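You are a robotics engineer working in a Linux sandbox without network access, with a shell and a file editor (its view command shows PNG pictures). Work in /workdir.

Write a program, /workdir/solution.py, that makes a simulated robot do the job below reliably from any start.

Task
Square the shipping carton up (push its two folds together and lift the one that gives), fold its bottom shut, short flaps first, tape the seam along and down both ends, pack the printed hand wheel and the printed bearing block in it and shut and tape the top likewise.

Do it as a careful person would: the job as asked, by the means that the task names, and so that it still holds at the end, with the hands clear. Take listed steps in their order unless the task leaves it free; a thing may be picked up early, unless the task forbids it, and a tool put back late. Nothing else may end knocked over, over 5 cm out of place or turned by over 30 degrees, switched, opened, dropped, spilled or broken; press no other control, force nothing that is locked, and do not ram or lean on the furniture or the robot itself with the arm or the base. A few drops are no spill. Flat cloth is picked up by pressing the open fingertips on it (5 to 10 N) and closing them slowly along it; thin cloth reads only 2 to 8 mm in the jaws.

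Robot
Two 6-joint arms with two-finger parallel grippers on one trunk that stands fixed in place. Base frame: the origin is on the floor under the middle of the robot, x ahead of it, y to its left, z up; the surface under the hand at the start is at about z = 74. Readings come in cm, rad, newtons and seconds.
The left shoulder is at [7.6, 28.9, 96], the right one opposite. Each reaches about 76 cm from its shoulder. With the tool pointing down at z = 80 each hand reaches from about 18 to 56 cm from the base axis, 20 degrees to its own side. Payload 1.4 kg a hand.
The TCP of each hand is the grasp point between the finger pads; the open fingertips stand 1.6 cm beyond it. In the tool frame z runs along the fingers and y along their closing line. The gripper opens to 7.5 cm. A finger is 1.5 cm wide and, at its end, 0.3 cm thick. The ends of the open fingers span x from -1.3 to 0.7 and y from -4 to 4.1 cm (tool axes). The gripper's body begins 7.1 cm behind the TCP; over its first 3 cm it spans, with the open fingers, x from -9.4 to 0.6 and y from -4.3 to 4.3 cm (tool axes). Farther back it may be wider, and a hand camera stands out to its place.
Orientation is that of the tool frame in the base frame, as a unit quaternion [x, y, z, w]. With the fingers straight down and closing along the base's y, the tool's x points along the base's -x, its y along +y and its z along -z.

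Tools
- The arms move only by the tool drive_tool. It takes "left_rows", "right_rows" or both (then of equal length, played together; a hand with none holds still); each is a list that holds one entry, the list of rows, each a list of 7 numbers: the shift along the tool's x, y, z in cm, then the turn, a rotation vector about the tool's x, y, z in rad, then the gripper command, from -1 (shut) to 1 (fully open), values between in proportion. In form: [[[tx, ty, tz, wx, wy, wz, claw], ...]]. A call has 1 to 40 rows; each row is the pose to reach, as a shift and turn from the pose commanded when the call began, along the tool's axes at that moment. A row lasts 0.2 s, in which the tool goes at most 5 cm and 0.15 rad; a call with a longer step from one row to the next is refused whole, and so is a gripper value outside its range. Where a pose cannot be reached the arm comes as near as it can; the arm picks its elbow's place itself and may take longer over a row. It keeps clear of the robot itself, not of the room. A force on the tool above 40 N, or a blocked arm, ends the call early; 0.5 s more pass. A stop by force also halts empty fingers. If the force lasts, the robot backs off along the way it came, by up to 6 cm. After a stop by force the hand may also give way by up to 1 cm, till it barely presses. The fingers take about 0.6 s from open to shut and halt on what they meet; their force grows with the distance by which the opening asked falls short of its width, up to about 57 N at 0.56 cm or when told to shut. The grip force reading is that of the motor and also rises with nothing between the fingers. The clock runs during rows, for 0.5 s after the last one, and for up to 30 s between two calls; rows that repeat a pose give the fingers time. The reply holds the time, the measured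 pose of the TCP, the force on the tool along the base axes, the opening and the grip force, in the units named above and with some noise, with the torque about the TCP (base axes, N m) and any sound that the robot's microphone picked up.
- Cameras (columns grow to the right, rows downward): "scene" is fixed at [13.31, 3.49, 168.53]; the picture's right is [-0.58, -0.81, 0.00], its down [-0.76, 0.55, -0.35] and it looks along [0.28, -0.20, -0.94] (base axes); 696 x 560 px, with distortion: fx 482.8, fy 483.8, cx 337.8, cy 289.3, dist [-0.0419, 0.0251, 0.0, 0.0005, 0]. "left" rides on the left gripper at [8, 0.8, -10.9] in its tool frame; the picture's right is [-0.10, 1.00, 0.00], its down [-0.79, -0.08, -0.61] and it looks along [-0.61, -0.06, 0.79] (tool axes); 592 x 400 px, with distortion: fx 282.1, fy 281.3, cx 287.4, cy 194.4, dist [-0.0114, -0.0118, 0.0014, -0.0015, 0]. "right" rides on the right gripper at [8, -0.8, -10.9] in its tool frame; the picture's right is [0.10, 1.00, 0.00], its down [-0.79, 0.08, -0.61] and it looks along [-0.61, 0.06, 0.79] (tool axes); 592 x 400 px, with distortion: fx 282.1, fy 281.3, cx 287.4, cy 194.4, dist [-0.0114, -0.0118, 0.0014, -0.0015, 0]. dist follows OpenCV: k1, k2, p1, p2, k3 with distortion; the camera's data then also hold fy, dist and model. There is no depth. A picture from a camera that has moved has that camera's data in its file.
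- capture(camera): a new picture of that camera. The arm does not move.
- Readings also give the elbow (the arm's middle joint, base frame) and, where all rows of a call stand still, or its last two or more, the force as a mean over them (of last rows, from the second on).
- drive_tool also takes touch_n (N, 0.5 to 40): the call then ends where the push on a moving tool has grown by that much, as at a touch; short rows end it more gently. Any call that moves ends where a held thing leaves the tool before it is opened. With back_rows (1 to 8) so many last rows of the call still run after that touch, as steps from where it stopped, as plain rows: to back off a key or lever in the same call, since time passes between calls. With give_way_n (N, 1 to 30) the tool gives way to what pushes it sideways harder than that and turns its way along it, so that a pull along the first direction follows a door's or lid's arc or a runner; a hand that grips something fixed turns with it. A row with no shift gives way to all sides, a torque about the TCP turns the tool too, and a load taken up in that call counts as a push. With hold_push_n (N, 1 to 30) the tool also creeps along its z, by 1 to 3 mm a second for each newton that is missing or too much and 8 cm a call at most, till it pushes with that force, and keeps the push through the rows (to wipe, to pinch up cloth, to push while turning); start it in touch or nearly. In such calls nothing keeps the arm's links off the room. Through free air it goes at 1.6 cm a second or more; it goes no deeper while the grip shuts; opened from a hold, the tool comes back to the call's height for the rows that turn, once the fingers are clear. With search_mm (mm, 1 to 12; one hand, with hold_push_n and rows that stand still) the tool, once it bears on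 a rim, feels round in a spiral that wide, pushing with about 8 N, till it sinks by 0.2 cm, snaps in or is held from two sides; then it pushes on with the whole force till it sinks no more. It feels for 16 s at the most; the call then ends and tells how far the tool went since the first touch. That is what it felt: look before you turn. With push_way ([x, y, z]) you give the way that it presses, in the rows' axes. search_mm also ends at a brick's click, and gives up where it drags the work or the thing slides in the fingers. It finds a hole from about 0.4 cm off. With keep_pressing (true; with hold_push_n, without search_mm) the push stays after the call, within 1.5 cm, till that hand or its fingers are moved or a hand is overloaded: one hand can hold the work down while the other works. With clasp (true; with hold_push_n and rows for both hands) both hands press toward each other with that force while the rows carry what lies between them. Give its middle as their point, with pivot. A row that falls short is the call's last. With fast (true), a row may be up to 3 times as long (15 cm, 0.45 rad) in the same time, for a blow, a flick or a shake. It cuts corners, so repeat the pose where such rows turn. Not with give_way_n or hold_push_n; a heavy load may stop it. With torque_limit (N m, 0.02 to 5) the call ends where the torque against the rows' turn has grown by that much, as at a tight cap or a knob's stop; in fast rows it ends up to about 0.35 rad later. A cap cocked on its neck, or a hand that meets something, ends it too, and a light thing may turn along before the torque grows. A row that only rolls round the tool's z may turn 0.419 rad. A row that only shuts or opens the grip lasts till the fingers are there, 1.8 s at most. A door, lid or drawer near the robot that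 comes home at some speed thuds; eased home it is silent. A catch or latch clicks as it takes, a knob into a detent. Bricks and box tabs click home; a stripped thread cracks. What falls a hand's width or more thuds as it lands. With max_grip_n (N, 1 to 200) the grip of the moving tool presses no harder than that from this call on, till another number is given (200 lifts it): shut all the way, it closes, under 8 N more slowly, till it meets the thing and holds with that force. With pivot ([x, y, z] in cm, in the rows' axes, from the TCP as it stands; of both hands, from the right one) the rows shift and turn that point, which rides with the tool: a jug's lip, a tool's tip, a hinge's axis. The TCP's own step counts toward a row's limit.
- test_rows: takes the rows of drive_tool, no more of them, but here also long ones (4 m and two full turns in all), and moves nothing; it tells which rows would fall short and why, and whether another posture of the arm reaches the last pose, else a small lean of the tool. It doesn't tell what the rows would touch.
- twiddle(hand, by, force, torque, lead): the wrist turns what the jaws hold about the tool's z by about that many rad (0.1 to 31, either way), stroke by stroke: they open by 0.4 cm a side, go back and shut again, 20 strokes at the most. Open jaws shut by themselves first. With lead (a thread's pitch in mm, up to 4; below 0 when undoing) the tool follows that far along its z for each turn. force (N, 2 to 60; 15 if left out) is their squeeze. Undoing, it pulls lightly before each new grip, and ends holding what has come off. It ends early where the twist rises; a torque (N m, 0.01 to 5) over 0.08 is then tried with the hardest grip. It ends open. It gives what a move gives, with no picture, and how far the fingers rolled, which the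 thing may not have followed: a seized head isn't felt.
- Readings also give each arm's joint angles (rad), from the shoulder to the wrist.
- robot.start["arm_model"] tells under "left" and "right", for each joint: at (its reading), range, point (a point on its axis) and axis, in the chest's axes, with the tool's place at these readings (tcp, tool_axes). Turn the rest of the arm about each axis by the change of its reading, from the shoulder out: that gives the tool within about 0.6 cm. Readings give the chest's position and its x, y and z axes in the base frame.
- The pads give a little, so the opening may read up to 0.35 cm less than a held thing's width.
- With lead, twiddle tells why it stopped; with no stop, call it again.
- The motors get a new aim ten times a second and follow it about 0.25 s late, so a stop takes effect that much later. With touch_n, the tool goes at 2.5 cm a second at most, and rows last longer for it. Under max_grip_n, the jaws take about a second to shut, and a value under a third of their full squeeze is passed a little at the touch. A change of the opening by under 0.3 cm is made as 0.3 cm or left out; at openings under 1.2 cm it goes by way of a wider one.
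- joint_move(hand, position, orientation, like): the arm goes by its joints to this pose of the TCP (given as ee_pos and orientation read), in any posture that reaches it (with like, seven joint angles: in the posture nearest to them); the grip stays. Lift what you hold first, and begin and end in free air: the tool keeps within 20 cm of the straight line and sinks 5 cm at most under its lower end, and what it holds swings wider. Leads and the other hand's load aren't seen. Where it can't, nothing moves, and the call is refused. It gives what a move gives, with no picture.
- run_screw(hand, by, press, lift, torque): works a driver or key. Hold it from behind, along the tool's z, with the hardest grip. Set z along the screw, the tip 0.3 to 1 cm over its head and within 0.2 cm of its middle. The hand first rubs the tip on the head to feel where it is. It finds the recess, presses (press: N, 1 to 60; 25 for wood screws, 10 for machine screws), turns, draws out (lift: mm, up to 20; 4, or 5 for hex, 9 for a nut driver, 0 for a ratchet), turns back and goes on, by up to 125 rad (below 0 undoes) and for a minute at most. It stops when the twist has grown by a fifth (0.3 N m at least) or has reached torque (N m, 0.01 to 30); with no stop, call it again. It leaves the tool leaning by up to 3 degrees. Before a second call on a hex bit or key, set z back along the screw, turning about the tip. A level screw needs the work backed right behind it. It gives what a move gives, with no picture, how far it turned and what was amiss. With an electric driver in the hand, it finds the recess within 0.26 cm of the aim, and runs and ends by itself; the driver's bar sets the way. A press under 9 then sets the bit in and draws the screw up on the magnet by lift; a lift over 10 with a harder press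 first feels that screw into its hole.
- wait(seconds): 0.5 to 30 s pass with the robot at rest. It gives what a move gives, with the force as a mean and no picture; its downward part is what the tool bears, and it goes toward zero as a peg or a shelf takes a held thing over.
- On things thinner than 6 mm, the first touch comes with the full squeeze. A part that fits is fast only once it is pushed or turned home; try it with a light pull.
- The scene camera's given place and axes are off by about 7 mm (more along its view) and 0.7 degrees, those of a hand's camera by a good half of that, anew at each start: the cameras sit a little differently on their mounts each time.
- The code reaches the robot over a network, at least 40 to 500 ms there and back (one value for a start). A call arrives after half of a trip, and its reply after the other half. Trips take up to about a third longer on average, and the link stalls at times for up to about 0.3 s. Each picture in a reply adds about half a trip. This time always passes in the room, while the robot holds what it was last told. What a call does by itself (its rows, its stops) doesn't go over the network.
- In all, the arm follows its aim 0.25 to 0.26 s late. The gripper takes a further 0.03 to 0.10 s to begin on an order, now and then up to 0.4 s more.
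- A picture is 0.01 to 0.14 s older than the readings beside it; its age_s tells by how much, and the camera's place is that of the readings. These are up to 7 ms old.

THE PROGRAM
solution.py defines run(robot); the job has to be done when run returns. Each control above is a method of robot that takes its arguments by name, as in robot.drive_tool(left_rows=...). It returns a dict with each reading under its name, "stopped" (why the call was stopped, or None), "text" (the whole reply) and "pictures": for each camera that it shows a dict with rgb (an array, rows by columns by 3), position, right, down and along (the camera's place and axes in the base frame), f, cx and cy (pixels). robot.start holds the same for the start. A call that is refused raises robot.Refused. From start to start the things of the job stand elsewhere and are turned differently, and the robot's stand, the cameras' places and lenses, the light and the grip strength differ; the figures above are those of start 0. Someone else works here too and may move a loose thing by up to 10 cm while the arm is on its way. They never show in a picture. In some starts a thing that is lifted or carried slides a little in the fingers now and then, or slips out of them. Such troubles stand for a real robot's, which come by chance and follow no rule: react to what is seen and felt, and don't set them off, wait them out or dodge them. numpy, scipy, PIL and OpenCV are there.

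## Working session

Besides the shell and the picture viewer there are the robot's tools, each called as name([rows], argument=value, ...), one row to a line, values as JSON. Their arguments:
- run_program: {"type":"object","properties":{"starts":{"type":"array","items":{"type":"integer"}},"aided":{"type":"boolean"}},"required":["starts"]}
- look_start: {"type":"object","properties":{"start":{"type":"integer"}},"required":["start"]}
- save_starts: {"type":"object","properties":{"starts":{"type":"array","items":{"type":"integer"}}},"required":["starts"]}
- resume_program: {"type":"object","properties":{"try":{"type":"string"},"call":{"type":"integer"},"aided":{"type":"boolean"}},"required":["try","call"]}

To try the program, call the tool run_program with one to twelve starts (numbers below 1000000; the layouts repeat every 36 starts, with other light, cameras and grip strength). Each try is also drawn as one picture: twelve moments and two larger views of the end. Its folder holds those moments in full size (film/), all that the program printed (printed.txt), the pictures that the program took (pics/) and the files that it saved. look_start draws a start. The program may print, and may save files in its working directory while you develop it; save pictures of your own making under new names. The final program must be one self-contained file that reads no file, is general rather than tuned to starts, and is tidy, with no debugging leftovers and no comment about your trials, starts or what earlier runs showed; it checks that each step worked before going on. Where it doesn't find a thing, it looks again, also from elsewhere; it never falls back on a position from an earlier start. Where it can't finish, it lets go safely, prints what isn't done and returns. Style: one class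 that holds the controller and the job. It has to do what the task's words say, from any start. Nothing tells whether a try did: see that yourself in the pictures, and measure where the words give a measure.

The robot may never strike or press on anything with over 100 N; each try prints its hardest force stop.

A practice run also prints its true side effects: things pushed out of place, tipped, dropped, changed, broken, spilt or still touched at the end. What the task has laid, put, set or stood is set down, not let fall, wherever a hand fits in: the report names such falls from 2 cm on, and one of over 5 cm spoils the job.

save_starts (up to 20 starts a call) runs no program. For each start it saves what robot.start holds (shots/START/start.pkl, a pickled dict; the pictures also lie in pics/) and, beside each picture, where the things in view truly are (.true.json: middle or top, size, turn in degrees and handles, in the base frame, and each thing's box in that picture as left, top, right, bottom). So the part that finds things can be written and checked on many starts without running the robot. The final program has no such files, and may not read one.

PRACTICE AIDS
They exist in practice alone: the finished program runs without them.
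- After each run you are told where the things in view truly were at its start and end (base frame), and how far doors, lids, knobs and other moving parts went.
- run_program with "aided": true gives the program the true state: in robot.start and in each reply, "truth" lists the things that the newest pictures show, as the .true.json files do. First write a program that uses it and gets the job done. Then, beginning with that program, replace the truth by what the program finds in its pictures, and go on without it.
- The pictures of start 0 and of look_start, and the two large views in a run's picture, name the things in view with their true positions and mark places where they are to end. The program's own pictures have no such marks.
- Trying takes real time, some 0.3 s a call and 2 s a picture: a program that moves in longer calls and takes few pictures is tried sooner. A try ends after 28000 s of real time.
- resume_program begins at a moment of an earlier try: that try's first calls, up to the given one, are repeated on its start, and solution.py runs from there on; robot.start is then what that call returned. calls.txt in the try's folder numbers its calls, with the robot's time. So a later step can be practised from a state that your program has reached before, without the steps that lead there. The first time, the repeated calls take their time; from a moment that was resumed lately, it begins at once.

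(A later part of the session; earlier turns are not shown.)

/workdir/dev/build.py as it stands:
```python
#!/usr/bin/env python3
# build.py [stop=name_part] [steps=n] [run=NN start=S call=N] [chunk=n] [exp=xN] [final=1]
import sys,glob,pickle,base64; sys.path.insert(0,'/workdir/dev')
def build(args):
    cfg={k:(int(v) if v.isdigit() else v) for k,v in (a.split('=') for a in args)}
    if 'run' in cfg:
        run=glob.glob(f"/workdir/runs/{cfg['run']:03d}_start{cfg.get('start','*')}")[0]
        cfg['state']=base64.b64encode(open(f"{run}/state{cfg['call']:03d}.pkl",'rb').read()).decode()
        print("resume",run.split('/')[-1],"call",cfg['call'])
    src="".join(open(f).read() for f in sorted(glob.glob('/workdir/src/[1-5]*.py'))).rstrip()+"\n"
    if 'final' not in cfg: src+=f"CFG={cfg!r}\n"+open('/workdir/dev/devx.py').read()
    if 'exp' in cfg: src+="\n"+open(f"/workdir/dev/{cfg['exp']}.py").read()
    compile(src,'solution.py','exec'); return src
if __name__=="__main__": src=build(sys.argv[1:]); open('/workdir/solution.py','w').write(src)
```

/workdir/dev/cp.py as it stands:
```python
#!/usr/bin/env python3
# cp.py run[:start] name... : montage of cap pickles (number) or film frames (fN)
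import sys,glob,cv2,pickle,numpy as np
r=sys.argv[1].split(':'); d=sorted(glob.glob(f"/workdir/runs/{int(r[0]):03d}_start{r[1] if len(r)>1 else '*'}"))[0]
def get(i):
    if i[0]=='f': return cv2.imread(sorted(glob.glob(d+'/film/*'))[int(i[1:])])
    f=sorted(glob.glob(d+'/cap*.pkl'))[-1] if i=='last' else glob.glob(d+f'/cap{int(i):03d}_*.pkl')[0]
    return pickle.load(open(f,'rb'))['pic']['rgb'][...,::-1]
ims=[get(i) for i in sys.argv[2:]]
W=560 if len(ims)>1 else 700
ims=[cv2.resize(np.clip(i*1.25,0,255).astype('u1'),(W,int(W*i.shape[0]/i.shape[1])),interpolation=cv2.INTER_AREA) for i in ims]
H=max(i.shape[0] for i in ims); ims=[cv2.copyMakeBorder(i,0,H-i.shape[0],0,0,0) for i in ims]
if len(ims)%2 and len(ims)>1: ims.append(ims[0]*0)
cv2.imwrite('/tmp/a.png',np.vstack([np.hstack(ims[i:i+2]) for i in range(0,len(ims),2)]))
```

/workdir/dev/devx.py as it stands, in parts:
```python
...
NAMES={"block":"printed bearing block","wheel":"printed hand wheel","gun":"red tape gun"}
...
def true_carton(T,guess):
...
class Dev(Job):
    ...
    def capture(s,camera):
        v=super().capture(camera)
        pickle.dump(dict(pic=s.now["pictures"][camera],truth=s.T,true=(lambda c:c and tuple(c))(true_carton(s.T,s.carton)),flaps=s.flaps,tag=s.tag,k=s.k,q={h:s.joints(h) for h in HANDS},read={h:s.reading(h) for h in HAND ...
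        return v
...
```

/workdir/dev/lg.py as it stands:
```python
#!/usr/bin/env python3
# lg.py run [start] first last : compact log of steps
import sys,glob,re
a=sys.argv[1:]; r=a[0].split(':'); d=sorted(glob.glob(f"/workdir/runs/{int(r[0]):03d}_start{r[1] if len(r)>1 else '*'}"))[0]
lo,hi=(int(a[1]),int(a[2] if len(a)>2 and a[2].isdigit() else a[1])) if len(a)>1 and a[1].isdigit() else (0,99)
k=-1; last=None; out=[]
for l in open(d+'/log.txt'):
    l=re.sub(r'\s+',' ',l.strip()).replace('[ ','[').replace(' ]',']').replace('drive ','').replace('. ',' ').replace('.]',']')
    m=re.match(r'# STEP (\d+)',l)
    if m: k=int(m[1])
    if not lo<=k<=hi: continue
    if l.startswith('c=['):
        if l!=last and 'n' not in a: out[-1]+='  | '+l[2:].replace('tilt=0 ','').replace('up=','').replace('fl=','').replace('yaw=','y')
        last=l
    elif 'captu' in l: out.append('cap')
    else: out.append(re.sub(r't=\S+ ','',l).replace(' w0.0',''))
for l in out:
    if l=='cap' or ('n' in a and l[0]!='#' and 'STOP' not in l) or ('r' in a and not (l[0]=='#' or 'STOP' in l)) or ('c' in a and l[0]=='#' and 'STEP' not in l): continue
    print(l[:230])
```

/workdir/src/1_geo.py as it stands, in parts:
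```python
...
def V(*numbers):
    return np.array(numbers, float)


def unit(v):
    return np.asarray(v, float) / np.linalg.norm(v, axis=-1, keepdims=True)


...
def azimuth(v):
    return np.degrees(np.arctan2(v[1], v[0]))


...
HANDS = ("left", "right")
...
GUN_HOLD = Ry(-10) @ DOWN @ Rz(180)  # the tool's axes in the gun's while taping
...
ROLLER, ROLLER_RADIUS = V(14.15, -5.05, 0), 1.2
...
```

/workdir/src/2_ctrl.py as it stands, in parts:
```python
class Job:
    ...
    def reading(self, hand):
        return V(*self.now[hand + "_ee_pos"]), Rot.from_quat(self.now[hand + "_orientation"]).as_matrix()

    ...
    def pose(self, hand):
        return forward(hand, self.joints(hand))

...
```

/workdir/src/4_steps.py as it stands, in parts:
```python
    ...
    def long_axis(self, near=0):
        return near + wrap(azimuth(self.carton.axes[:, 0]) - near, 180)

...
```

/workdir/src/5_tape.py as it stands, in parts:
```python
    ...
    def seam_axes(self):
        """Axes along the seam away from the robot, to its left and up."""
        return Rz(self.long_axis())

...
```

```bash
cd /workdir && cat runs/100_start101/printed.txt; python3 dev/lg.py 100:101 18 18 | cut -c1-200 | tail -60
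```

```text
T18 tape the top @384: a pose is out of reach tape>tape_wall><genexpr>>roll>roll
T18 tape the top @388: the left arm was held back let_loose>let_loose>bring_gun>give_room>travel
T19 tape the top @414: the gun does not meet the carton tape>feel_for_carton>feel
T20 tape the top @433: stopped in row 11 (left hand): the force on the tool passed its limit at 52 tape
T21 tape the top @449: stopped in row 14 (left hand): the force on the tool passed its limit at 54 tape
T22 tape the top @465: stopped in row 15 (left hand): the force on the tool passed its limit at 53 tape
Not done: could not tape the top nor do what comes after it. Last trouble: stopped in row 15 (left hand): the force on the tool passed its limit at 53 N (the readings are from after the stop); the commanded pose is now the measured one
[362] r4 [34.5 1.7 104.7] F[2.6 0.4 3.6] w2.17 heard: rip
# ROLL [-2.3 0 1.2] 64 [-0 -0 -7] read [-4.1 -0 1.4] true~ [-4.3 0.5 1] off [-1.3 0 -0.3] RIP
[363] r3 [33.1 1.9 104.3] F[1.4 0.9 3.6] w2.17
# ROLL [-3.2 0 1.2] 61 [-0 -0 -7] read [-4.5 0.1 1.4] true~ [-4.8 0.6 1] off [-1.3 0 -0.3]
[364] r4 [31.3 2.1 103.8] F[2.1 0.3 4] w2.17
# ROLL [-4.1 0 1.2] 59 [-0 -0 -7] read [-5.3 -0 1.4] true~ [-5.6 0.6 0.9] off [-1.3 0 -0.3]
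[365] r4 [29.5 2.3 103.5] F[2 0.4 3.9] w2.17 heard: rip
# ROLL [-5 0 1.2] 56 [-0 -0 -7] read [-6.4 -0.1 1.4] true~ [-6.6 0.4 0.9] off [-1.3 0 -0.3] RIP
[366] r4 [27.7 2.6 103] F[2.4 0.6 2.4] w2.17
# ROLL [-5.9 0 1.2] 53 [-0 -0 -7] read [-7.4 -0.1 1.5] true~ [-7.6 0.5 0.9] off [-1.3 0 -0.3]
[367] r4 [26.1 3 102.6] F[1.5 1.6 3.9] w2.17 heard: rip
# ROLL [-6.8 0 1.2] 51 [-0 -0 -7] read [-8.3 -0.1 1.5] true~ [-8.6 0.4 0.9] off [-1.3 0 -0.2] RIP
[368] r4 [24.5 3.2 102] F[1.1 0.2 1.9] w2.17
# ROLL [-7.7 0 1.2] 48 [-0 -0 -7] read [-9 -0 1.5] true~ [-9.3 0.6 0.8] off [-1.3 0 -0.2]
[369] r7 [24.5 3.4 102.3] F[-0.3 -1.9 -1.8] w2.17
# ROLL [-7.7 0 1.2] 48 [-0 -0 -2] read [-9.8 -0.3 0.4] true~ [-10 1 0.6] off [-1.3 0 -0.2]
[370] l9 [49.8 -0.1 90.1] F[-5.7 0.9 0.6] w1.51  | [45.5 -0.4 79] +t y171 sh=90 - - 90 90|91 96 91 95
[371] l14 [50 0.1 85.1] F[0.2 -0.3 23.2] w1.51
[372] r6 [24.8 3.4 102.2] F[-1.9 -1.8 2.7] w2.17 heard: rip  | [45.5 -0.4 79] +t y171 sh=90 - - 90 90|91 96 91 96
# ROLL [-7.7 0 1.2] 48 [-0 -0 -6] read [-9.2 0.4 1.2] true~ [-9.6 1.1 0.8] off [-1.3 0 -0.2] RIP
[373] r3 [23.6 3.3 101.6] F[1.3 0.6 1.3] w2.17
# ROLL [-8.4 0 1.2] 46 [-0 -0 -6] read [-9.6 0.2 1.2] true~ [-9.8 0.8 0.8] off [-1.3 0 -0.5]
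[374] r3 [22.4 3.4 101] F[0 -0.6 3.6] w2.17
# ROLL [-9.1 0 1.2] 43 [-0 -0 -6] read [-10 -0 1.1] true~ [-10.3 0.7 0.7] off [-1.3 0 -0.5]
[375] r4 [19.9 3.4 98] F[0 -0.6 -2.8] w2.17
# ROLL [-9.8 0 1.2] 41 [-0 -0 -6] read [-13.9 -1.8 -3.3] true~ [-14.2 -0.6 -3.4] off [-1.3 0 -0.6]
[376] r8 [15.4 5.9 97.3] F[0.6 -1.7 -1.9] w2.17
# ROLL [-14.1 0 -1.5] 36 [0 0 0] read [-15.9 1.3 -2] true~ [-16.1 2.6 -1.7] off [-1.7 0 -0.6]
[377] r4 [15.3 5.2 95.8] F[-0.4 -0.5 -1.1] w2.17
[378] r2 [15.5 4.7 95.9] F[-0.7 1.5 -5.5] w2.17
# ROLL [-14.1 0 -3] 36 [0 0 0] read [-15.7 0.1 -3.4] true~ [-15.9 1.3 -3.1] off [-1.7 0 -0.6]
[379] r4 [17.5 4 96.1] F[-1.6 0.1 -3.1] w2.17 heard: rip  | [45.5 -0.4 79] +t y171 sh=90 - - 90 90|91 97 91 96
# ROLL [-12.9 0 -3] 36 [2.5 0 0] read [-13 -0.8 -2.6] true~ [-13.3 0.4 -2.2] off [-1.7 0 -0.6] RIP
[380] r4 [18.3 4.8 95.4] F[-5.8 -0.5 -3.6] w2.17 heard: rip
# ROLL [-11.4 0 -3] 36 [2.5 0 0] read [-13.2 1 -4.1] true~ [-13.4 1.9 -3.6] off [-1.7 0 -0.6] RIP
# FEEL [-0.4 0 -0.6]
[381] r3 [18.2 4.1 95.9] F[-3 2.8 -5.9] w2.17
# ROLL [-12.9 0 -2.6] 36 [4.2 0 -0.5] read [-13.4 0.3 -3.7] true~ [-13.5 1.2 -3.2] off [-0.4 0 -0.6]
[382] r4 [18.3 3.6 97.5] F[-2.7 1.1 -5] w2.17 heard: rip  | [45.6 -0.4 79] +t y171 sh=90 - - 90 90|91 97 91 96
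# ROLL [-12.9 0 -1.2] 36 [4.2 0 -0.5] read [-13 -0.7 -2] true~ [-13.3 0.4 -1.5] off [-0.4 0 -0.6] RIP
[383] r3 [18.4 4.2 97.1] F[-5.7 -2 0.2] w2.17  | [45.6 -0.4 79] +t y171 sh=90 - - 90 90|91 97 91 97
# ROLL [-12.9 0 -2.6] 36 [4.2 0 -0.5] read [-13 0.5 -2.2] true~ [-13.3 1.5 -1.8] off [-0.4 0 -0.6]
[384] r4 [18.1 4.2 96.5] F[-10.5 -1.1 4.2] w2.17
# ROLL [-12.9 0 -4] 36 [4.2 0 -0.5] read [-12.9 1.8 -2] true~ [-13.2 1.6 -1.7] off [-0.4 0 -0.6]
# T18 tape the top @384: a pose is out of reach tape>tape_wall><genexpr>>roll>roll
# LOOSE
[385] wait t=1003.7
[386] r11 [18.4 3.7 106.8] F[1.1 0 -5.4] w2.17 heard: snap
[387] l8 [47.9 4 88.1] F[0.4 -0.3 -0.9] w1.51  | [45.5 -0.3 79] +t y172 sh=90 - - 90 90|91 97 91 97
[388] l19 [31.5 44.2 102.8] F[2.7 0.9 1.7] w1.51
# TEXT left hand out of reach, approached as far as the arm can: row 17 (row 17: joint 4 at its end (1 is at the shoulder); short by 2.9 cm and 0.122 rad)  | [45.5 -0.3 79] +t y172 sh=90 - - 90 -|91 9
# T18 tape the top @388: the left arm was held back let_loose>let_loose>bring_gun>give_room>travel
# LOOSE
[389] wait t=1014.2
[390] r40 [37.2 -34 89.1] F[-2.7 0.9 -4.2] w2.17  | [45.5 -0.3 79] +t y172 sh=90 - - 90 90|- 97 91 97
[391] r18 [36.8 -42.6 84.5] F[1.3 -0.5 -3.1] w2.17  | [45.5 -0.3 79] +t y172 sh=90 - - 90 -|- 97 91 97
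[392] r10 [36.5 -42.9 76.9] F[0.2 -0.9 -2.1] w2.17  | [45.5 -0.3 79] +t y172 sh=90 - - 90 -|- 97 91 -
[393] r5 [36.8 -42.4 77.2] F[0.7 -1.2 -1.2] w3.77
[394] r4 [35.9 -43.4 84.8] F[-0.7 -0.1 -1.9] w3.77
# SEEN c=[45.3 -0.2 79] up=+t yaw=171 tilsh=87 fl=90 90 90 90|82 95 91 87 mis0.05 ERR [-0.3 0.2] 1 sh-3
```

```bash
cd /workdir && cat runs/100_start125/printed.txt; python3 dev/lg.py 100:125 0 99 n | cut -c1-200 | grep -v ROLL | tail -40
```

```text
T18 tape the top @378: the tape does not take on the end wall tape
T18 tape the top @382: the left arm was held back let_loose>let_loose>bring_gun>give_room>travel
T19 tape the top @446: it found no way there; nothing moved tape>travel>settle>g>call
T20 tape the top @580: the left arm was held back tape
T20 tape the top @582: the right arm was held back let_loose>let_loose>withdraw
T21 tape the top @706: it found no way there; nothing moved tape>travel>settle>g>call
T22 tape the top @781: it found no way there; nothing moved tape>travel>settle>g>call
T22 tape the top @783: the right arm was held back let_loose>let_loose>withdraw
T22 tape the top @785: the right arm was held back let_loose>let_loose>withdraw
T22 tape the top @787: the right arm was held back let_loose>let_loose>withdraw
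T22 tape the top @789: the right arm was held back let_loose>let_loose>withdraw
Not done: could not tape the top nor do what comes after it. Last trouble: the right arm was held back
# T19 tape the top @446: it found no way there; nothing moved tape>travel>settle>g>call
# LOOSE
# SEEN c=[42.5 1.7 79] up=+t yaw=-55 tilsh=88 fl=90 90 90 90|93 93 96 87 mis0.13 ERR [-0.5 0.2] 0 sh-2
# STEP 20 tape the top call 456
# CLOSE gun [44.6 -61.5 76.9] 22 [0.1 -0.1 0]
# FEEL [0 0 -0.4]
# FEEL [1.2 0 -0.4]
# TEXT left hand out of reach, approached as far as the arm can: row 1 (row 1: the arm would meet the other arm; short by 0.6 cm and 0.0 rad)
# T20 tape the top @580: the left arm was held back tape
# LOOSE
# TEXT right hand out of reach, approached as far as the arm can: row 1 (row 1: the arm would meet the other arm; short by 0.3 cm and 0.0 rad)
# T20 tape the top @582: the right arm was held back let_loose>let_loose>withdraw
# LOOSE
# SEEN c=[42.4 1.7 79] up=+t yaw=-55 tilsh=88 fl=90 90 90 90|92 93 96 87 mis0.13 ERR [-0.4 0.3] 0 sh-2
# STEP 21 tape the top call 593
# CLOSE gun [44.2 -62.6 76.9] 20 [0.1 -0.2 0]
# FEEL [0 0 0]
# FEEL [1.4 0 0]
# TEXT left hand out of reach, approached as far as the arm can: row 10 (row 10: the arm would meet the other arm; short by 1.0 cm and 0.017 rad)
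# T21 tape the top @706: it found no way there; nothing moved tape>travel>settle>g>call
# LOOSE
# SEEN c=[42.5 1.5 79] up=+t yaw=-55 tilsh=88 fl=90 90 90 90|93 93 95 87 mis0.13 ERR [-0.2 0.2] 0 sh-2
# STEP 22 tape the top call 716
# CLOSE gun [45.6 -62.2 76.9] 21 [0.2 -0 0]
# FEEL [0 0 -0.8]
# FEEL [1.1 0 -0.8]
# TEXT left hand out of reach, approached as far as the arm can: row 8 (row 8: the arm would meet the other arm; short by 1.6 cm and 0.035 rad)
# T22 tape the top @781: it found no way there; nothing moved tape>travel>settle>g>call
# LOOSE
# TEXT right hand out of reach, approached as far as the arm can: row 1 (row 1: the arm would meet the other arm; short by 1.2 cm and 0.0 rad)
# T22 tape the top @783: the right arm was held back let_loose>let_loose>withdraw
# LOOSE
# TEXT right hand out of reach, approached as far as the arm can: row 1 (row 1: the arm would meet the other arm; short by 1.1 cm and 0.0 rad)
# T22 tape the top @785: the right arm was held back let_loose>let_loose>withdraw
# LOOSE
# TEXT right hand out of reach, approached as far as the arm can: row 1 (row 1: the arm would meet the other arm; short by 1.1 cm and 0.0 rad)
# T22 tape the top @787: the right arm was held back let_loose>let_loose>withdraw
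# LOOSE
# TEXT right hand out of reach, approached as far as the arm can: row 1 (row 1: the arm would meet the other arm; short by 1.1 cm and 0.0 rad)
# T22 tape the top @789: the right arm was held back let_loose>let_loose>withdraw
```

```bash
cd /workdir && python3 dev/lg.py 100:125 18 18 | cut -c1-200 | head -90; grep PLAN runs/100_start125/log.txt runs/100_start101/log.txt; grep SEEN runs/100_start125/log.txt | sed 's/.*ERR//' | tr '\n' ';'
```

```text
# STEP 18 tape the top call 324
[325] l11 [29.9 47.9 96.8] F[1.3 1.2 0.9] w1.55  | [44 -8.5 79] +t y-25 sh=90 90 90 90 91|53 96 53 88
[326] r33 [35.1 -64.8 84.5] F[-1.9 2.8 0.4] w6.47  | [44 -8.5 79] +t y-25 sh=90 - - - -|- - - -
# CLOSE gun [41.3 -60.8 76.9] 17 [0.1 -0.1 0]
[328] r8 [35.6 -64.5 76.5] F[-0.9 0.2 0.3] w6.47
[329] r5 [35.6 -64.4 76.5] F[-0.1 -0.8 -0.2] w2.18
[330] r7 [35.9 -64.3 83.7] F[1.3 -0.8 -4.6] w2.18
[331] l17 [40.4 -6.7 92.6] F[-2.5 2.9 0.1] w7.51  | [44 -8.5 79] +t y-25 sh=90 90 - - -|53 96 53 88
[333] l15 [39.1 -5.6 84.8] F[-2.7 1.4 23.3] w5.0  | [43.9 -8.3 79] +t y-25 sh=90 90 90 - -|91 96 89 95
[334] r40 [52.4 -29.1 104.7] F[-2.1 0.1 -6.2] w2.18
[335] r12 [50.1 -17.2 110.1] F[3.2 -1.2 -3.3] w2.18
[336] r4 [49.9 -17.1 108.5] F[0.5 -0.7 -2.2] w2.18
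# ROLL [7.5 -6 3.2] 86 [0 0 0] read [7.7 -6 3.4] true~ [7 -5.1 3.3] off [0 0 0]
[337] r6 [49.6 -17.1 106] F[2.7 -1.3 1.5] w2.18  | [43.9 -8.3 79] +t y-25 sh=90 90 90 - -|91 96 90 95
# ROLL [7.5 -6 1.2] 86 [-0 -0 -3.5] read [7.1 -6 1.2] true~ [6.3 -5.2 1] off [0 0 0]
# FEEL [0 0 0]
[338] r7 [59.6 -15 108.2] F[-5 0.7 -4.7] w2.18
[339] r6 [59.8 -15.1 102.3] F[1 -1.1 -3.9] w2.18
# ROLL [14.9 0 -3] 88 [0 0 0] read [15.2 0.1 -2.7] true~ [14.3 1.1 -2.8] off [0 0 0]
[340] r7 [57.9 -14.2 101.8] F[5.2 -2 -4.3] w2.18
# ROLL [12.9 0 -3] 88 [-2.5 -0 -0] read [14.4 0.2 -3.1] true~ [13.2 1 -3.5] off [0 0 0]
# FEEL [1.5 0 0]
[341] r3 [58.6 -14.8 102] F[1.7 -1.9 -3.5] w2.18
# ROLL [12.9 0 -2.6] 88 [-4.5 -0 -0] read [14.9 -0.2 -2.6] true~ [13.3 0.5 -3.1] off [1.5 0 0]
[342] r3 [58.7 -14.8 100.7] F[4.4 -2.5 -2] w2.18
# ROLL [12.9 0 -4] 88 [-4.5 -0 -0] read [14.8 -0.2 -4] true~ [13.3 0.5 -4.5] off [1.5 0 0]
[343] r3 [58.7 -14.5 99.6] F[4.3 -3 -2.6] w2.18
# ROLL [12.9 0 -5.2] 88 [-4.5 -0 -0] read [14.8 0 -5] true~ [13.4 0.8 -5.6] off [1.5 0 0]
[344] r3 [58.7 -14.6 100.3] F[5.3 -2 -7] w2.18
# ROLL [12.9 0 -4] 88 [-4.5 -0 -0] read [14.8 -0 -4.4] true~ [13.4 0.8 -5] off [1.5 0 0]
[345] r4 [58.7 -14.6 102] F[9.6 -2.8 -5.2] w2.18
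# ROLL [12.9 0 -2.6] 88 [-4.5 -0 -0] read [14.8 0 -2.7] true~ [13.3 0.7 -3.2] off [1.5 0 0]
[346] r4 [58.7 -14.6 103.7] F[3.9 -1.8 -5.2] w2.18
# ROLL [12.9 0 -0.9] 88 [-4.5 -0 -0] read [14.8 -0 -1.1] true~ [13.3 0.7 -1.6] off [1.5 0 0]
[347] r7 [60.4 -14.4 103] F[-1 0.2 -3.5] w2.18
[348] r2 [60.2 -14.4 102.5] F[1.1 -0.5 -3.1] w2.18
# ROLL [13.7 0 -2.6] 88 [0 0 0] read [15.2 0.9 -2.5] true~ [14.4 1.9 -2.6] off [1.5 0.8 0]
[349] r7 [58.9 -14 102] F[6.7 -2.7 -4] w2.18
# ROLL [12.9 0 -2.6] 88 [-4.5 -0 -0] read [14.7 0.7 -2.7] true~ [13.3 1.5 -3.2] off [1.5 0.8 0]
[350] r3 [58.9 -14 100.9] F[4.4 -2.8 -3.4] w2.18
# ROLL [12.9 0 -4] 88 [-4.5 -0 -0] read [14.8 0.8 -3.8] true~ [13.2 1.5 -4.3] off [1.5 0.8 0]
[351] r3 [58.9 -13.9 99.5] F[2.5 -3 -3.5] w2.18
# ROLL [12.9 0 -5.2] 88 [-4.5 -0 -0] read [14.8 0.8 -5.2] true~ [13.2 1.5 -5.7] off [1.5 0.8 0]
[352] r3 [58.9 -13.9 100.3] F[3.2 -2.4 -6.3] w2.18
# ROLL [12.9 0 -4] 88 [-4.5 -0 -0] read [14.8 0.7 -4.5] true~ [13.3 1.4 -5] off [1.5 0.8 0]
[353] r4 [59 -13.8 102.1] F[2.8 -2.3 -5.5] w2.18
# ROLL [12.9 0 -2.6] 88 [-4.5 -0 -0] read [14.8 0.7 -2.7] true~ [13.3 1.5 -3.2] off [1.5 0.8 0]
[354] r4 [59 -13.8 103.7] F[5.7 -2.2 -5.8] w2.18
# ROLL [12.9 0 -0.9] 88 [-4.5 -0 -0] read [14.8 0.9 -1.1] true~ [13.3 1.6 -1.6] off [1.5 0.8 0]
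[355] r7 [59.7 -15.8 102.9] F[-2 -0.5 -3.3] w2.18
[356] r2 [59.6 -15.9 102.6] F[0.2 -0.4 -3.4] w2.18
# ROLL [13.7 0 -2.6] 88 [0 0 0] read [15.2 -0.7 -2.4] true~ [14.3 0.4 -2.5] off [1.5 -0.8 0]
[357] r7 [58.2 -15.4 102.1] F[3.4 -2.3 -4] w2.18
# ROLL [12.9 0 -2.6] 88 [-4.5 -0 -0] read [14.8 -0.8 -2.6] true~ [13.3 -0.1 -3.2] off [1.5 -0.8 0]
[358] r3 [58.2 -15.3 100.9] F[3.8 -2.3 -3] w2.18
# ROLL [12.9 0 -4] 88 [-4.5 -0 -0] read [14.8 -0.8 -3.7] true~ [13.3 -0.1 -4.2] off [1.5 -0.8 0]
[359] r3 [58.1 -15.3 99.4] F[4.3 -1.7 -3] w2.18
# ROLL [12.9 0 -5.2] 88 [-4.5 -0 -0] read [14.8 -0.8 -5.2] true~ [13.3 -0.2 -5.7] off [1.5 -0.8 0]
[360] r3 [58.1 -15.4 100.4] F[0.4 -1 -5.3] w2.18
# ROLL [12.9 0 -4] 88 [-4.5 -0 -0] read [14.8 -1.1 -4.3] true~ [13.3 -0.2 -4.8] off [1.5 -0.8 0]
[361] r4 [58.2 -15.2 101.9] F[4.1 -2.4 -6.6] w2.18
# ROLL [12.9 0 -2.6] 88 [-4.5 -0 -0] read [14.8 -0.9 -2.9] true~ [13.3 -0.2 -3.4] off [1.5 -0.8 0]
[362] r4 [58.3 -15.2 103.7] F[4.7 -2.4 -5.3] w2.18
# ROLL [12.9 0 -0.9] 88 [-4.5 -0 -0] read [14.8 -0.9 -1.1] true~ [13.3 -0.2 -1.5] off [1.5 -0.8 0]
[363] r8 [60.6 -13.6 103] F[-0.8 -0.8 -3] w2.18
[364] r2 [60.5 -13.8 102.4] F[4.9 -0.1 -3.3] w2.18
# ROLL [13.7 0 -2.6] 88 [0 0 0] read [15.1 1.6 -2.7] true~ [14.3 2.6 -2.8] off [1.5 1.5 0]
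[365] r7 [59.1 -13.3 102.3] F[7.1 -1.4 -4.5] w2.18
# ROLL [12.9 0 -2.6] 88 [-4.5 -0 -0] read [14.7 1.5 -2.4] true~ [13.2 2.2 -3] off [1.5 1.5 0]
[366] r3 [59.1 -13.3 100.9] F[4.2 -1.5 -3.3] w2.18  | [43.9 -8.4 79] +t y-25 sh=90 90 90 - -|91 96 90 95
# ROLL [12.9 0 -4] 88 [-4.5 -0 -0] read [14.8 1.5 -3.8] true~ [13.3 2.2 -4.2] off [1.5 1.5 0]
[367] r3 [59.1 -13.2 99.5] F[5 -1.6 -2.7] w2.18
# ROLL [12.9 0 -5.2] 88 [-4.5 -0 -0] read [14.7 1.6 -5.2] true~ [13.3 2.2 -5.7] off [1.5 1.5 0]
[368] r3 [59.1 -13.3 100.3] F[3.9 -1.6 -5.1] w2.18
# ROLL [12.9 0 -4] 88 [-4.5 -0 -0] read [14.8 1.4 -4.5] true~ [13.3 2.2 -5] off [1.5 1.5 0]
[369] r4 [59.2 -13.3 102] F[4.5 -1 -6.9] w2.18
# ROLL [12.9 0 -2.6] 88 [-4.5 -0 -0] read [14.8 1.4 -2.7] true~ [13.3 2.1 -3.3] off [1.5 1.5 0]
[370] r4 [59.2 -13.3 103.8] F[3.6 -1.2 -6.2] w2.18
# ROLL [12.9 0 -0.9] 88 [-4.5 -0 -0] read [14.8 1.3 -1] true~ [13.2 2.1 -1.5] off [1.5 1.5 0]
[371] r8 [59.4 -16.4 102.8] F[0.6 -0.6 -4.8] w2.18
[372] r2 [59.2 -16.4 102.4] F[1.4 -0.6 -4.3] w2.18
# ROLL [13.7 0 -2.6] 88 [0 0 0] read [15.1 -1.4 -2.7] true~ [14.2 -0.3 -2.8] off [1.5 -1.5 0]
[373] r7 [57.9 -16.1 102.2] F[8.8 -2.4 -3.8] w2.18
# ROLL [12.9 0 -2.6] 88 [-4.5 -0 -0] read [14.8 -1.6 -2.5] true~ [13.3 -0.9 -3] off [1.5 -1.5 0]
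[374] r3 [57.9 -16 100.9] F[3.7 -1.4 -1.6] w2.18
# ROLL [12.9 0 -4] 88 [-4.5 -0 -0] read [14.8 -1.5 -3.8] true~ [13.3 -0.7 -4.2] off [1.5 -1.5 0]
[375] r3 [57.8 -16 99.5] F[4.8 -3.2 -2.4] w2.18
# ROLL [12.9 0 -5.2] 88 [-4.5 -0 -0] read [14.8 -1.5 -5.2] true~ [13.3 -0.7 -5.6] off [1.5 -1.5 0]
[376] r3 [57.9 -16 100.4] F[4.3 -1.4 -5.5] w2.18
# ROLL [12.9 0 -4] 88 [-4.5 -0 -0] read [14.9 -1.5 -4.4] true~ [13.4 -0.7 -4.8] off [1.5 -1.5 0]
runs/100_start125/log.txt:  # PLAN edge 23.0 side 11.0 leaflet [ 65.4 -22.5  74. ] 13 lens [ 3.  -5.5] st 42,-7,-25 45,-7,-22
runs/100_start101/log.txt:  # PLAN edge 24.5 side 25.0 leaflet [ 67.4 -10.7  74. ] -8 lens [-6.3  0.3] st 42,-7,-25 45,-1,-13
 [ 0.1 -0.1] 1 sh-1; [-0.2  0.2] 0 sh2; [0.  0.8] 0 sh5; [-0.2  0.3] 1 sh-1; [-0.1  0.3] 1 sh-0; [-0.1  0.3] 0 sh-0; [-0.2  0.2] 0 sh0; [-0.2  0.2] 0 sh1; [-0.2  0.2] 0 sh0; [-0.3  0.2] 0 sh-1; [-0.2  0.2] 1 sh-0; [-0.1  0.1] 1 sh-0; [-0.1  0.1] 1 sh0; [-0.4  0.3] 1 sh-0; [-0.3  0.3] 0 sh0; [-0.3 -0. ] 1 sh-2; [-0.4  0.2] 0 sh-0; [-0.3  0.2] 0 sh-2; [-0.5  0.2] 0 sh-2; [-0.4  0.3] 0 sh-2; [-0.2  0.2] 0 sh-2;
```

```bash
cd /workdir && python3 dev/lg.py 100:125 18 19 | cut -c1-220 | sed -n '91,175p' | grep -v '^\[[0-9]*\] r[2-4] '
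```

```text
# ROLL [12.9 0 -2.6] 88 [-4.5 -0 -0] read [14.9 -1.5 -2.6] true~ [13.3 -0.7 -3.1] off [1.5 -1.5 0]
# ROLL [12.9 0 -0.9] 88 [-4.5 -0 -0] read [14.9 -1.7 -1] true~ [13.3 -0.9 -1.5] off [1.5 -1.5 0]
# T18 tape the top @378: the tape does not take on the end wall tape
# LOOSE
[379] wait t=1018.7
[380] r5 [59.5 -18.1 103.6] F[-4.7 0.3 -5.4] w2.18 heard: rip
[381] l8 [36.5 -2.6 89.7] F[2.1 -2.7 -0.4] w4.96  | [41.1 -5.2 79] +t y-27 sh=90 90 90 - -|57 96 54 88
[382] l16 [30.4 47.9 102.7] F[-1.8 -0.7 -3.3] w4.96
# TEXT left hand out of reach, approached as far as the arm can: row 15 (row 15: joint 4 at its end (1 is at the shoulder); short by 1.7 cm and 0.052 rad)  | [43 1.3 79] +t y-56 sh=90 90 90 - -|54 96 48 88
# T18 tape the top @382: the left arm was held back let_loose>let_loose>bring_gun>give_room>travel
# LOOSE
[383] wait t=1027.7
[384] r8 [62.6 -21.6 109] F[-2 -0.6 -4.2] w2.18 heard: snap  | [43 1.3 79] +t y-56 sh=90 - 90 - -|54 96 48 88
[385] r40 [46.5 -60 87.5] F[-0.1 -0.3 -4] w2.18  | [43 1.4 79] +t y-56 sh=90 - - - -|- - - -
[386] r9 [37.6 -64.3 82.9] F[1.4 -2.5 -3.8] w2.18
[387] r10 [38.6 -64.5 76.5] F[0.9 -1.8 2.2] w2.18
[388] r5 [37.9 -64.4 76] F[-0.9 2.1 1.9] w3.77
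# SEEN c=[42.7 1.6 79] up=+t yaw=-55 tilsh=88 fl=90 90 90 90|55 93 47 87 mis0.04 ERR [-0.3 0.2] 0 sh-2
# STEP 19 tape the top call 390
# CLOSE gun [44.9 -61.2 76.9] 20 [0.3 -0.1 0]
[393] r8 [41.4 -64.9 76.1] F[-0.7 -1.1 4.3] w6.47
[394] r5 [41.4 -64.7 76.2] F[-3.1 4.1 4.3] w2.18
[395] r7 [41.5 -64.9 83] F[-2 2.9 -5.6] w2.18
[396] l19 [40.8 4.6 92.4] F[-2.2 -0.1 0.6] w7.47  | [43 1.4 79] +t y-56 sh=90 90 - - -|54 96 48 88
[397] joint JOINT [40.9 4.7 92.5][40.9 4.7 92.5]
[399] l14 [40.1 5.6 85.2] F[-1 0.8 20.8] w5.0  | [42.9 1.4 79] +t y-56 sh=90 90 90 - -|91 96 90 95
[400] r40 [47.6 -15.6 108.4] F[2 0 -2.6] w2.18
[401] r6 [43.2 -9.5 111.6] F[1.6 0.6 -3.4] w2.18
# ROLL [7.5 -6 3.2] 86 [0 0 0] read [7.2 -5.5 4.7] true~ [6.6 -6.1 6.2] off [0 0 0]
[403] r8 [42.5 -9.9 104.4] F[-1.4 0.5 -2.9] w2.18
# ROLL [7.5 -6 1.2] 86 [-0 -0 -3.5] read [7.3 -8.1 -0.6] true~ [6.5 -8.6 1] off [0 0 0]
# ROLL [7.5 -6 -0.3] 86 [-0 -0 -3.5] read [7.4 -4.6 -0.2] true~ [6.7 -5.3 1] off [0 0 0]
# FEEL [0 0 -1.4]
[405] r8 [52.9 -12.3 107.3] F[-4.1 0.1 -5.3] w2.18
[406] r6 [53.1 -12.3 101.2] F[0.1 0.1 -3] w2.18
# ROLL [14.9 0 -3] 88 [0 0 0] read [14.9 0.3 -4.5] true~ [14.1 -0.2 -3] off [0 0 -1.4]
[408] r6 [51.3 -11.4 100.6] F[-0.4 -5.1 -4.2] w2.18 heard: rip
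# ROLL [12.9 0 -3] 88 [-2.5 -0 -0] read [13.8 0.2 -4.4] true~ [13 -0.5 -2.9] off [0 0 -1.4] RIP
# FEEL [0.9 0 -1.4]
# ROLL [12.9 0 -2.6] 88 [-4.5 -0 -0] read [14.1 -0.1 -4] true~ [13.1 -0.9 -2.7] off [0.9 0 -1.4]
# ROLL [12.9 0 -4] 88 [-4.5 -0 -0] read [14 -0 -5.2] true~ [13.1 -0.8 -3.9] off [0.9 0 -1.4]
# ROLL [12.9 0 -5.2] 88 [-4.5 -0 -0] read [14 0.2 -6.4] true~ [13.1 -0.6 -5.1] off [0.9 0 -1.4] RIP
# ROLL [12.9 0 -4] 88 [-4.5 -0 -0] read [14.1 -0.1 -5.8] true~ [13.1 -0.9 -4.5] off [0.9 0 -1.4]
# ROLL [12.9 0 -2.6] 88 [-4.5 -0 -0] read [14.1 -0.2 -4.2] true~ [13.1 -1 -2.8] off [0.9 0 -1.4] RIP
# ROLL [12.9 0 -0.9] 88 [-4.5 -0 -0] read [14.1 -0.3 -2.4] true~ [13.1 -1 -1.1] off [0.9 0 -1.4] RIP
[415] r6 [52.3 -12.3 103.5] F[-1.3 -0.1 -4.4] w2.18
# ROLL [13.7 0 -0.5] 88 [0 0 0] read [14.1 0.4 -1.4] true~ [13.3 -0.3 0.1] off [0.9 0 -1.4]
[416] r7 [51.2 -11.6 107.3] F[0.4 -0.2 -5.6] w2.18
# ROLL [13.2 0 3.2] 86 [0 0 0] read [13.9 -0.1 2] true~ [13.1 -0.6 3.5] off [0.9 0 -1.4]
[418] r10 [47.6 -6.5 107] F[3.5 1.1 -4.1] w2.18
# ROLL [7.6 0 3.2] 83 [0 0 0] read [8.3 -0.2 1.8] true~ [7.6 -0.8 3.2] off [0.9 0 -1.4]
[419] r7 [47.7 -6.7 104.5] F[-1.1 -0.5 1.8] w2.18 heard: rip
# ROLL [7.6 0 1.2] 83 [-0 -0 -3.5] read [8.7 -0.2 -0.1] true~ [7.8 -1 1] off [0.9 0 -1.4] RIP
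[420] r5 [47.5 -6.1 104.4] F[0.9 0.2 3.6] w2.18
# ROLL [7.6 0 1.2] 82 [-0 -0 -7] read [8.5 0.5 0.4] true~ [7.8 -0.6 1.1] off [0.9 0 -1.3]
# ROLL [8.4 0 1.2] 82 [-0 -0 -7] read [8.9 0.4 0.4] true~ [7.9 -0.7 1] off [0.9 0 -1.3]
# ROLL [9.1 0 1.2] 83 [-0 -0 -7] read [9.5 0 0.3] true~ [8.6 -0.9 1] off [0.9 0 -1.3]
# ROLL [9.7 0 1.2] 83 [-0 -0 -7] read [10.3 -0 0.2] true~ [9.4 -1 1] off [0.9 0 -1.4]
# ROLL [10.2 0 1.2] 83 [-0 -0 -7] read [10.9 0.1 0.2] true~ [10 -1 1] off [0.9 0 -1.5] RIP
[425] l8 [40.9 4.7 92.4] F[-0.1 0.4 -1.8] w5.0
[426] l7 [56.5 17.6 94.7] F[-6.2 -0.3 -1.4] w5.0
[427] r5 [47.9 -7.5 104.5] F[0 -0.5 2.8] w2.18 heard: rip
# ROLL [7.6 0 1.2] 82 [-0 -0 -7] read [10.3 0.3 0.5] true~ [9.5 -0.7 1] off [0.9 0 -1.5] RIP
[428] r5 [46.2 -5.8 104.5] F[1.7 -0.2 4.9] w2.18 heard: rip
# ROLL [6.7 0 1.2] 81 [-0 -0 -7] read [8.3 -0.2 0.5] true~ [7.5 -1.3 1.1] off [0.9 0 -1.2] RIP
# ROLL [5.8 0 1.2] 80 [-0 -0 -7] read [7 -0.1 0.5] true~ [6.2 -1.2 1.1] off [0.9 0 -1.2]
```

```bash
cd /workdir && python3 dev/cp.py 100:125 f7 f8 f9 f10 && ls runs/100_start125/film
```

```text
00_0s.png
01_84s.png
02_270s.png
03_416s.png
04_608s.png
05_718s.png
06_906s.png
07_1046s.png
08_1188s.png
09_1391s.png
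10_1575s.png
11_1740s.png
```

View /tmp/a.png

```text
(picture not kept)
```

```bash
cd /workdir && cat > dev/w1.py <<'E'
import glob,re,numpy as np
num=lambda s:np.array(s.split(),float)
for d in sorted(glob.glob('runs/08[189]_start*')+glob.glob('runs/09[0-9]_start*')+glob.glob('runs/1[0-9][0-9]_start*')):
    try: L=open(d+'/log.txt').read().split('\n')
    except: continue
    cur=[];out=[]
    for l in L+['END']:
        m=re.search(r'ROLL \[(.*?)\] (\d+) \[(.*?)\] read \[(.*?)\] true~ \[(.*?)\] off \[(.*?)\](.*)',l)
        if m:
            p,pi,f,rd,tr,off=num(m[1]),int(m[2]),num(m[3]),num(m[4]),num(m[5]),num(m[6])
            if abs(f[0])>4: cur.append((p[0],tr,m[7].count('RIP'),off[1])); continue
            if abs(abs(p[0])-13.7)<.05 and p[2]==-2.6: continue
        if (m or 'STEP' in l or l=='END') and cur:
            at={}
            for c in cur: at.setdefault(c[3],[]).append(c)
            out.append(('F' if cur[0][0]>0 else 'N')+' '+' '.join(f"({np.median([abs(c[1][0]) for c in v]):.1f},{np.median([c[1][1] for c in v]):+.1f}:{sum(c[2] for c in v)})" for v in at.values())); cur=[]
    if out: print(d[5:].replace('_start',':'),' | '.join(out))
E
python3 dev/w1.py | cut -c1-210
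```

```text
081:0 F (13.0,+0.2:3) | N (12.7,+0.9:3) | F (12.9,+0.1:6) | N (12.4,+0.6:3)
081:27 F (13.2,+0.8:4) | N (12.7,+0.7:3)
081:33 F (12.7,+0.0:4) | N (12.5,+1.4:3) | F (12.7,-0.6:6) | N (12.4,+0.3:4)
088:11 F (12.8,+1.4:4) | N (12.1,+1.9:0) (12.1,+2.8:0) (12.1,+1.1:1) (12.0,+3.5:0) (12.1,+0.2:1)
088:12 F (13.0,+0.1:4) | N (12.4,+0.0:3) | F (13.0,+0.9:6) | N (12.4,+0.9:3)
088:17 F (13.3,+0.9:3) | N (11.9,+0.4:3) | F (13.4,+1.0:5) | N (12.0,-0.7:3)
088:2 F (11.9,+0.4:3) | N (13.2,+0.2:2) (13.2,+0.6:3) | F (11.9,+0.4:6) | N (13.2,-0.1:2)
088:20 F (13.6,+1.1:3) | N (12.4,+0.9:3) | F (13.6,-0.1:5) | N (12.3,-0.3:3)
089:1 F (12.4,+0.2:3) | N (12.3,+0.6:3)
089:27 F (13.2,+0.0:4) | N (12.8,-0.7:3) | F (13.3,-0.8:6) | N (12.4,-0.1:2) (12.3,-0.1:3)
089:7 F (13.9,-0.1:3) | N (12.6,+0.1:3) | F (13.7,-0.4:5) | N (12.1,-0.2:3)
090:100 F (13.2,-0.3:4) | N (12.6,+0.2:3) | F (13.2,-0.7:6) | N (12.4,+0.2:3)
090:101 F (11.8,+0.2:4) | N (13.6,+1.4:3)
090:102 F (12.6,+0.2:4) | N (12.4,+0.2:3) | F (12.6,-0.2:5) | N (12.4,+0.9:4)
090:103 F (13.4,+0.1:4) | N (12.8,+0.5:3) | F (13.4,-0.6:6) | N (12.5,+0.2:3)
090:104 F (12.8,-0.8:4) | N (12.4,-0.2:4) | F (12.9,-0.7:6) | N (12.4,+0.4:4)
090:106 F (13.1,+0.1:4) | N (12.9,+0.8:3) | F (13.1,-0.2:5) | N (12.5,-0.1:3)
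090:108 F (12.9,-1.4:4) | N (12.6,+0.6:3)
090:109 F (12.3,+0.0:4) | N (12.3,+1.3:3) | F (12.4,-0.1:6) | N (12.3,+1.1:3)
090:110 F (11.9,-0.2:4) | N (13.3,-0.6:3) | F (11.9,-0.3:6)
090:111 F (12.1,+0.1:4) | N (12.7,+0.8:3) | F (12.1,+0.4:6) | N (12.8,+1.5:2) (12.7,+2.2:0) (12.6,+0.6:4)
100:101 F (11.8,+0.3:4) | N (13.5,+0.9:3) | F (11.9,+0.2:6) | N (13.3,+1.4:1)
100:107 F (12.9,+0.2:4) | N (12.6,-0.1:3) | F (12.9,-0.6:6) | N (12.4,-0.5:3)
100:108 F (12.9,-1.5:0) (12.9,-0.8:4) | N (12.6,+0.2:3)
100:110 F (11.8,-0.5:4) | N (13.2,-0.4:2) (13.3,+0.1:3) | F (11.8,-0.5:6) | N (13.4,-0.3:2) (13.3,+0.4:4)
100:125 F (13.4,-0.3:3) | N (11.9,-0.8:3) | F (13.3,+0.7:0) (13.3,+1.5:0) (13.3,-0.2:0) (13.3,+2.2:0) (13.3,-0.7:0) | F (13.1,-0.9:3) | F (13.0,-1.5:0) (12.9,-0.8:4) | F (13.1,-1.0:3) | F (13.1,-1.5:0) (13.0,-0
100:146 F (11.9,-1.0:4) | N (13.3,-1.3:2) (13.2,-0.6:3) | F (11.9,-0.9:6) | N (13.4,-0.3:3)
100:179 F (12.8,-1.2:4) | N (12.6,+0.1:2) (12.6,+0.6:3) | F (12.9,-0.6:6) | N (12.6,+2.2:1) (12.5,+2.3:0) (12.5,+0.7:3)
```

```bash
cd /workdir && python3 - <<'E'
import pickle,glob
c=pickle.load(open('runs/100_start125/cap332_scene.pkl','rb'))
for k,v in c['truth'].items():
    if 'gun' in k or 'tape' in k: print(k,v)
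print(list(c['truth']))
E
sed -n '330,342p' runs/100_start125/calls.txt | cut -c1-150; ls runs/100_start125 | grep state | tr '\n' ' '
```

```text
red tape gun {'name': 'red tape gun', 'centre': [41.7, -61.2, 84.0], 'size': [30.7, 12.5, 5.8], 'yaw': 14.0, 'tilt': 1, 'foot_top_z': [80.8, 87.2], 'handles': [[33.0, -65.1, 83.8]]}
['shipping carton', 'printed hand wheel', 'shipping carton inside', 'printed bearing block', 'shipping carton back top flap', 'shipping carton front top flap', 'red tape gun', 'shipping carton right top flap', 'stepper driver', 'shipping carton left top flap', 'shipping carton right wall', 'shipping carton back wall', 'shipping carton front bottom flap']
330 933.6 s drive_tool
331 938.7 s drive_tool
332 938.8 s capture
333 942.8 s drive_tool
334 952.4 s drive_tool
335 955.4 s drive_tool
336 956.8 s drive_tool
337 958.6 s drive_tool
338 960.5 s drive_tool
339 962.3 s drive_tool
340 964.3 s drive_tool
341 965.5 s drive_tool
342 966.7 s drive_tool
state000.pkl state010.pkl state035.pkl state071.pkl state082.pkl state095.pkl state102.pkl state112.pkl state131.pkl state140.pkl state223.pkl state231.pkl state242.pkl state254.pkl state269.pkl state278.pkl state295.pkl state305.pkl state324.pkl state378.pkl state382.pkl state390.pkl state446.pkl state456.pkl state580.pkl state582.pkl state593.pkl state706.pkl state716.pkl state781.pkl state783.pkl state785.pkl state787.pkl 
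```

```bash
cd /workdir && cat > dev/x4.py <<'E'
def true_gun(s):
    g=s.T.get(NAMES["gun"])
    if not g or "handles" not in g: return None
    G=s.pose("right")[1]@GUN_HOLD.T; d=V(*g["handles"][0])-V(*g["centre"]); h=V(-9.4,-1.7,0)
    def res(w):
        R=Rot.from_rotvec(w).as_matrix()@G
        return np.r_[(R@unit(h)-unit(d))*57, (np.degrees(np.arccos(R[2,2]))-g["tilt"])*.7, w*3]
    w=least_squares(res,np.zeros(3)).x
    return V(*g["centre"]),Rot.from_rotvec(w).as_matrix()@G,np.degrees(w),g
def run(robot):
    s=Dev(robot); s.aim={h:s.reading(h) for h in HANDS}
    for cam in ("scene","right","left"):
        s.capture(cam)
    c,R,w,g=true_gun(s); t=true_carton(s.T,s.carton) or s.carton
    A=s.seam_axes(); print(g); print("w",w@A,"roller",(c+R@ROLLER-t.centre-4.98*Z)@A,"axes",(A.T@R).round(2).tolist(), "yaw",s.long_axis(),azimuth(t.axes[:,0]))
E
python3 dev/build.py run=100 start=125 call=324 exp=x4
```

```text
resume 100_start125 call 324
```

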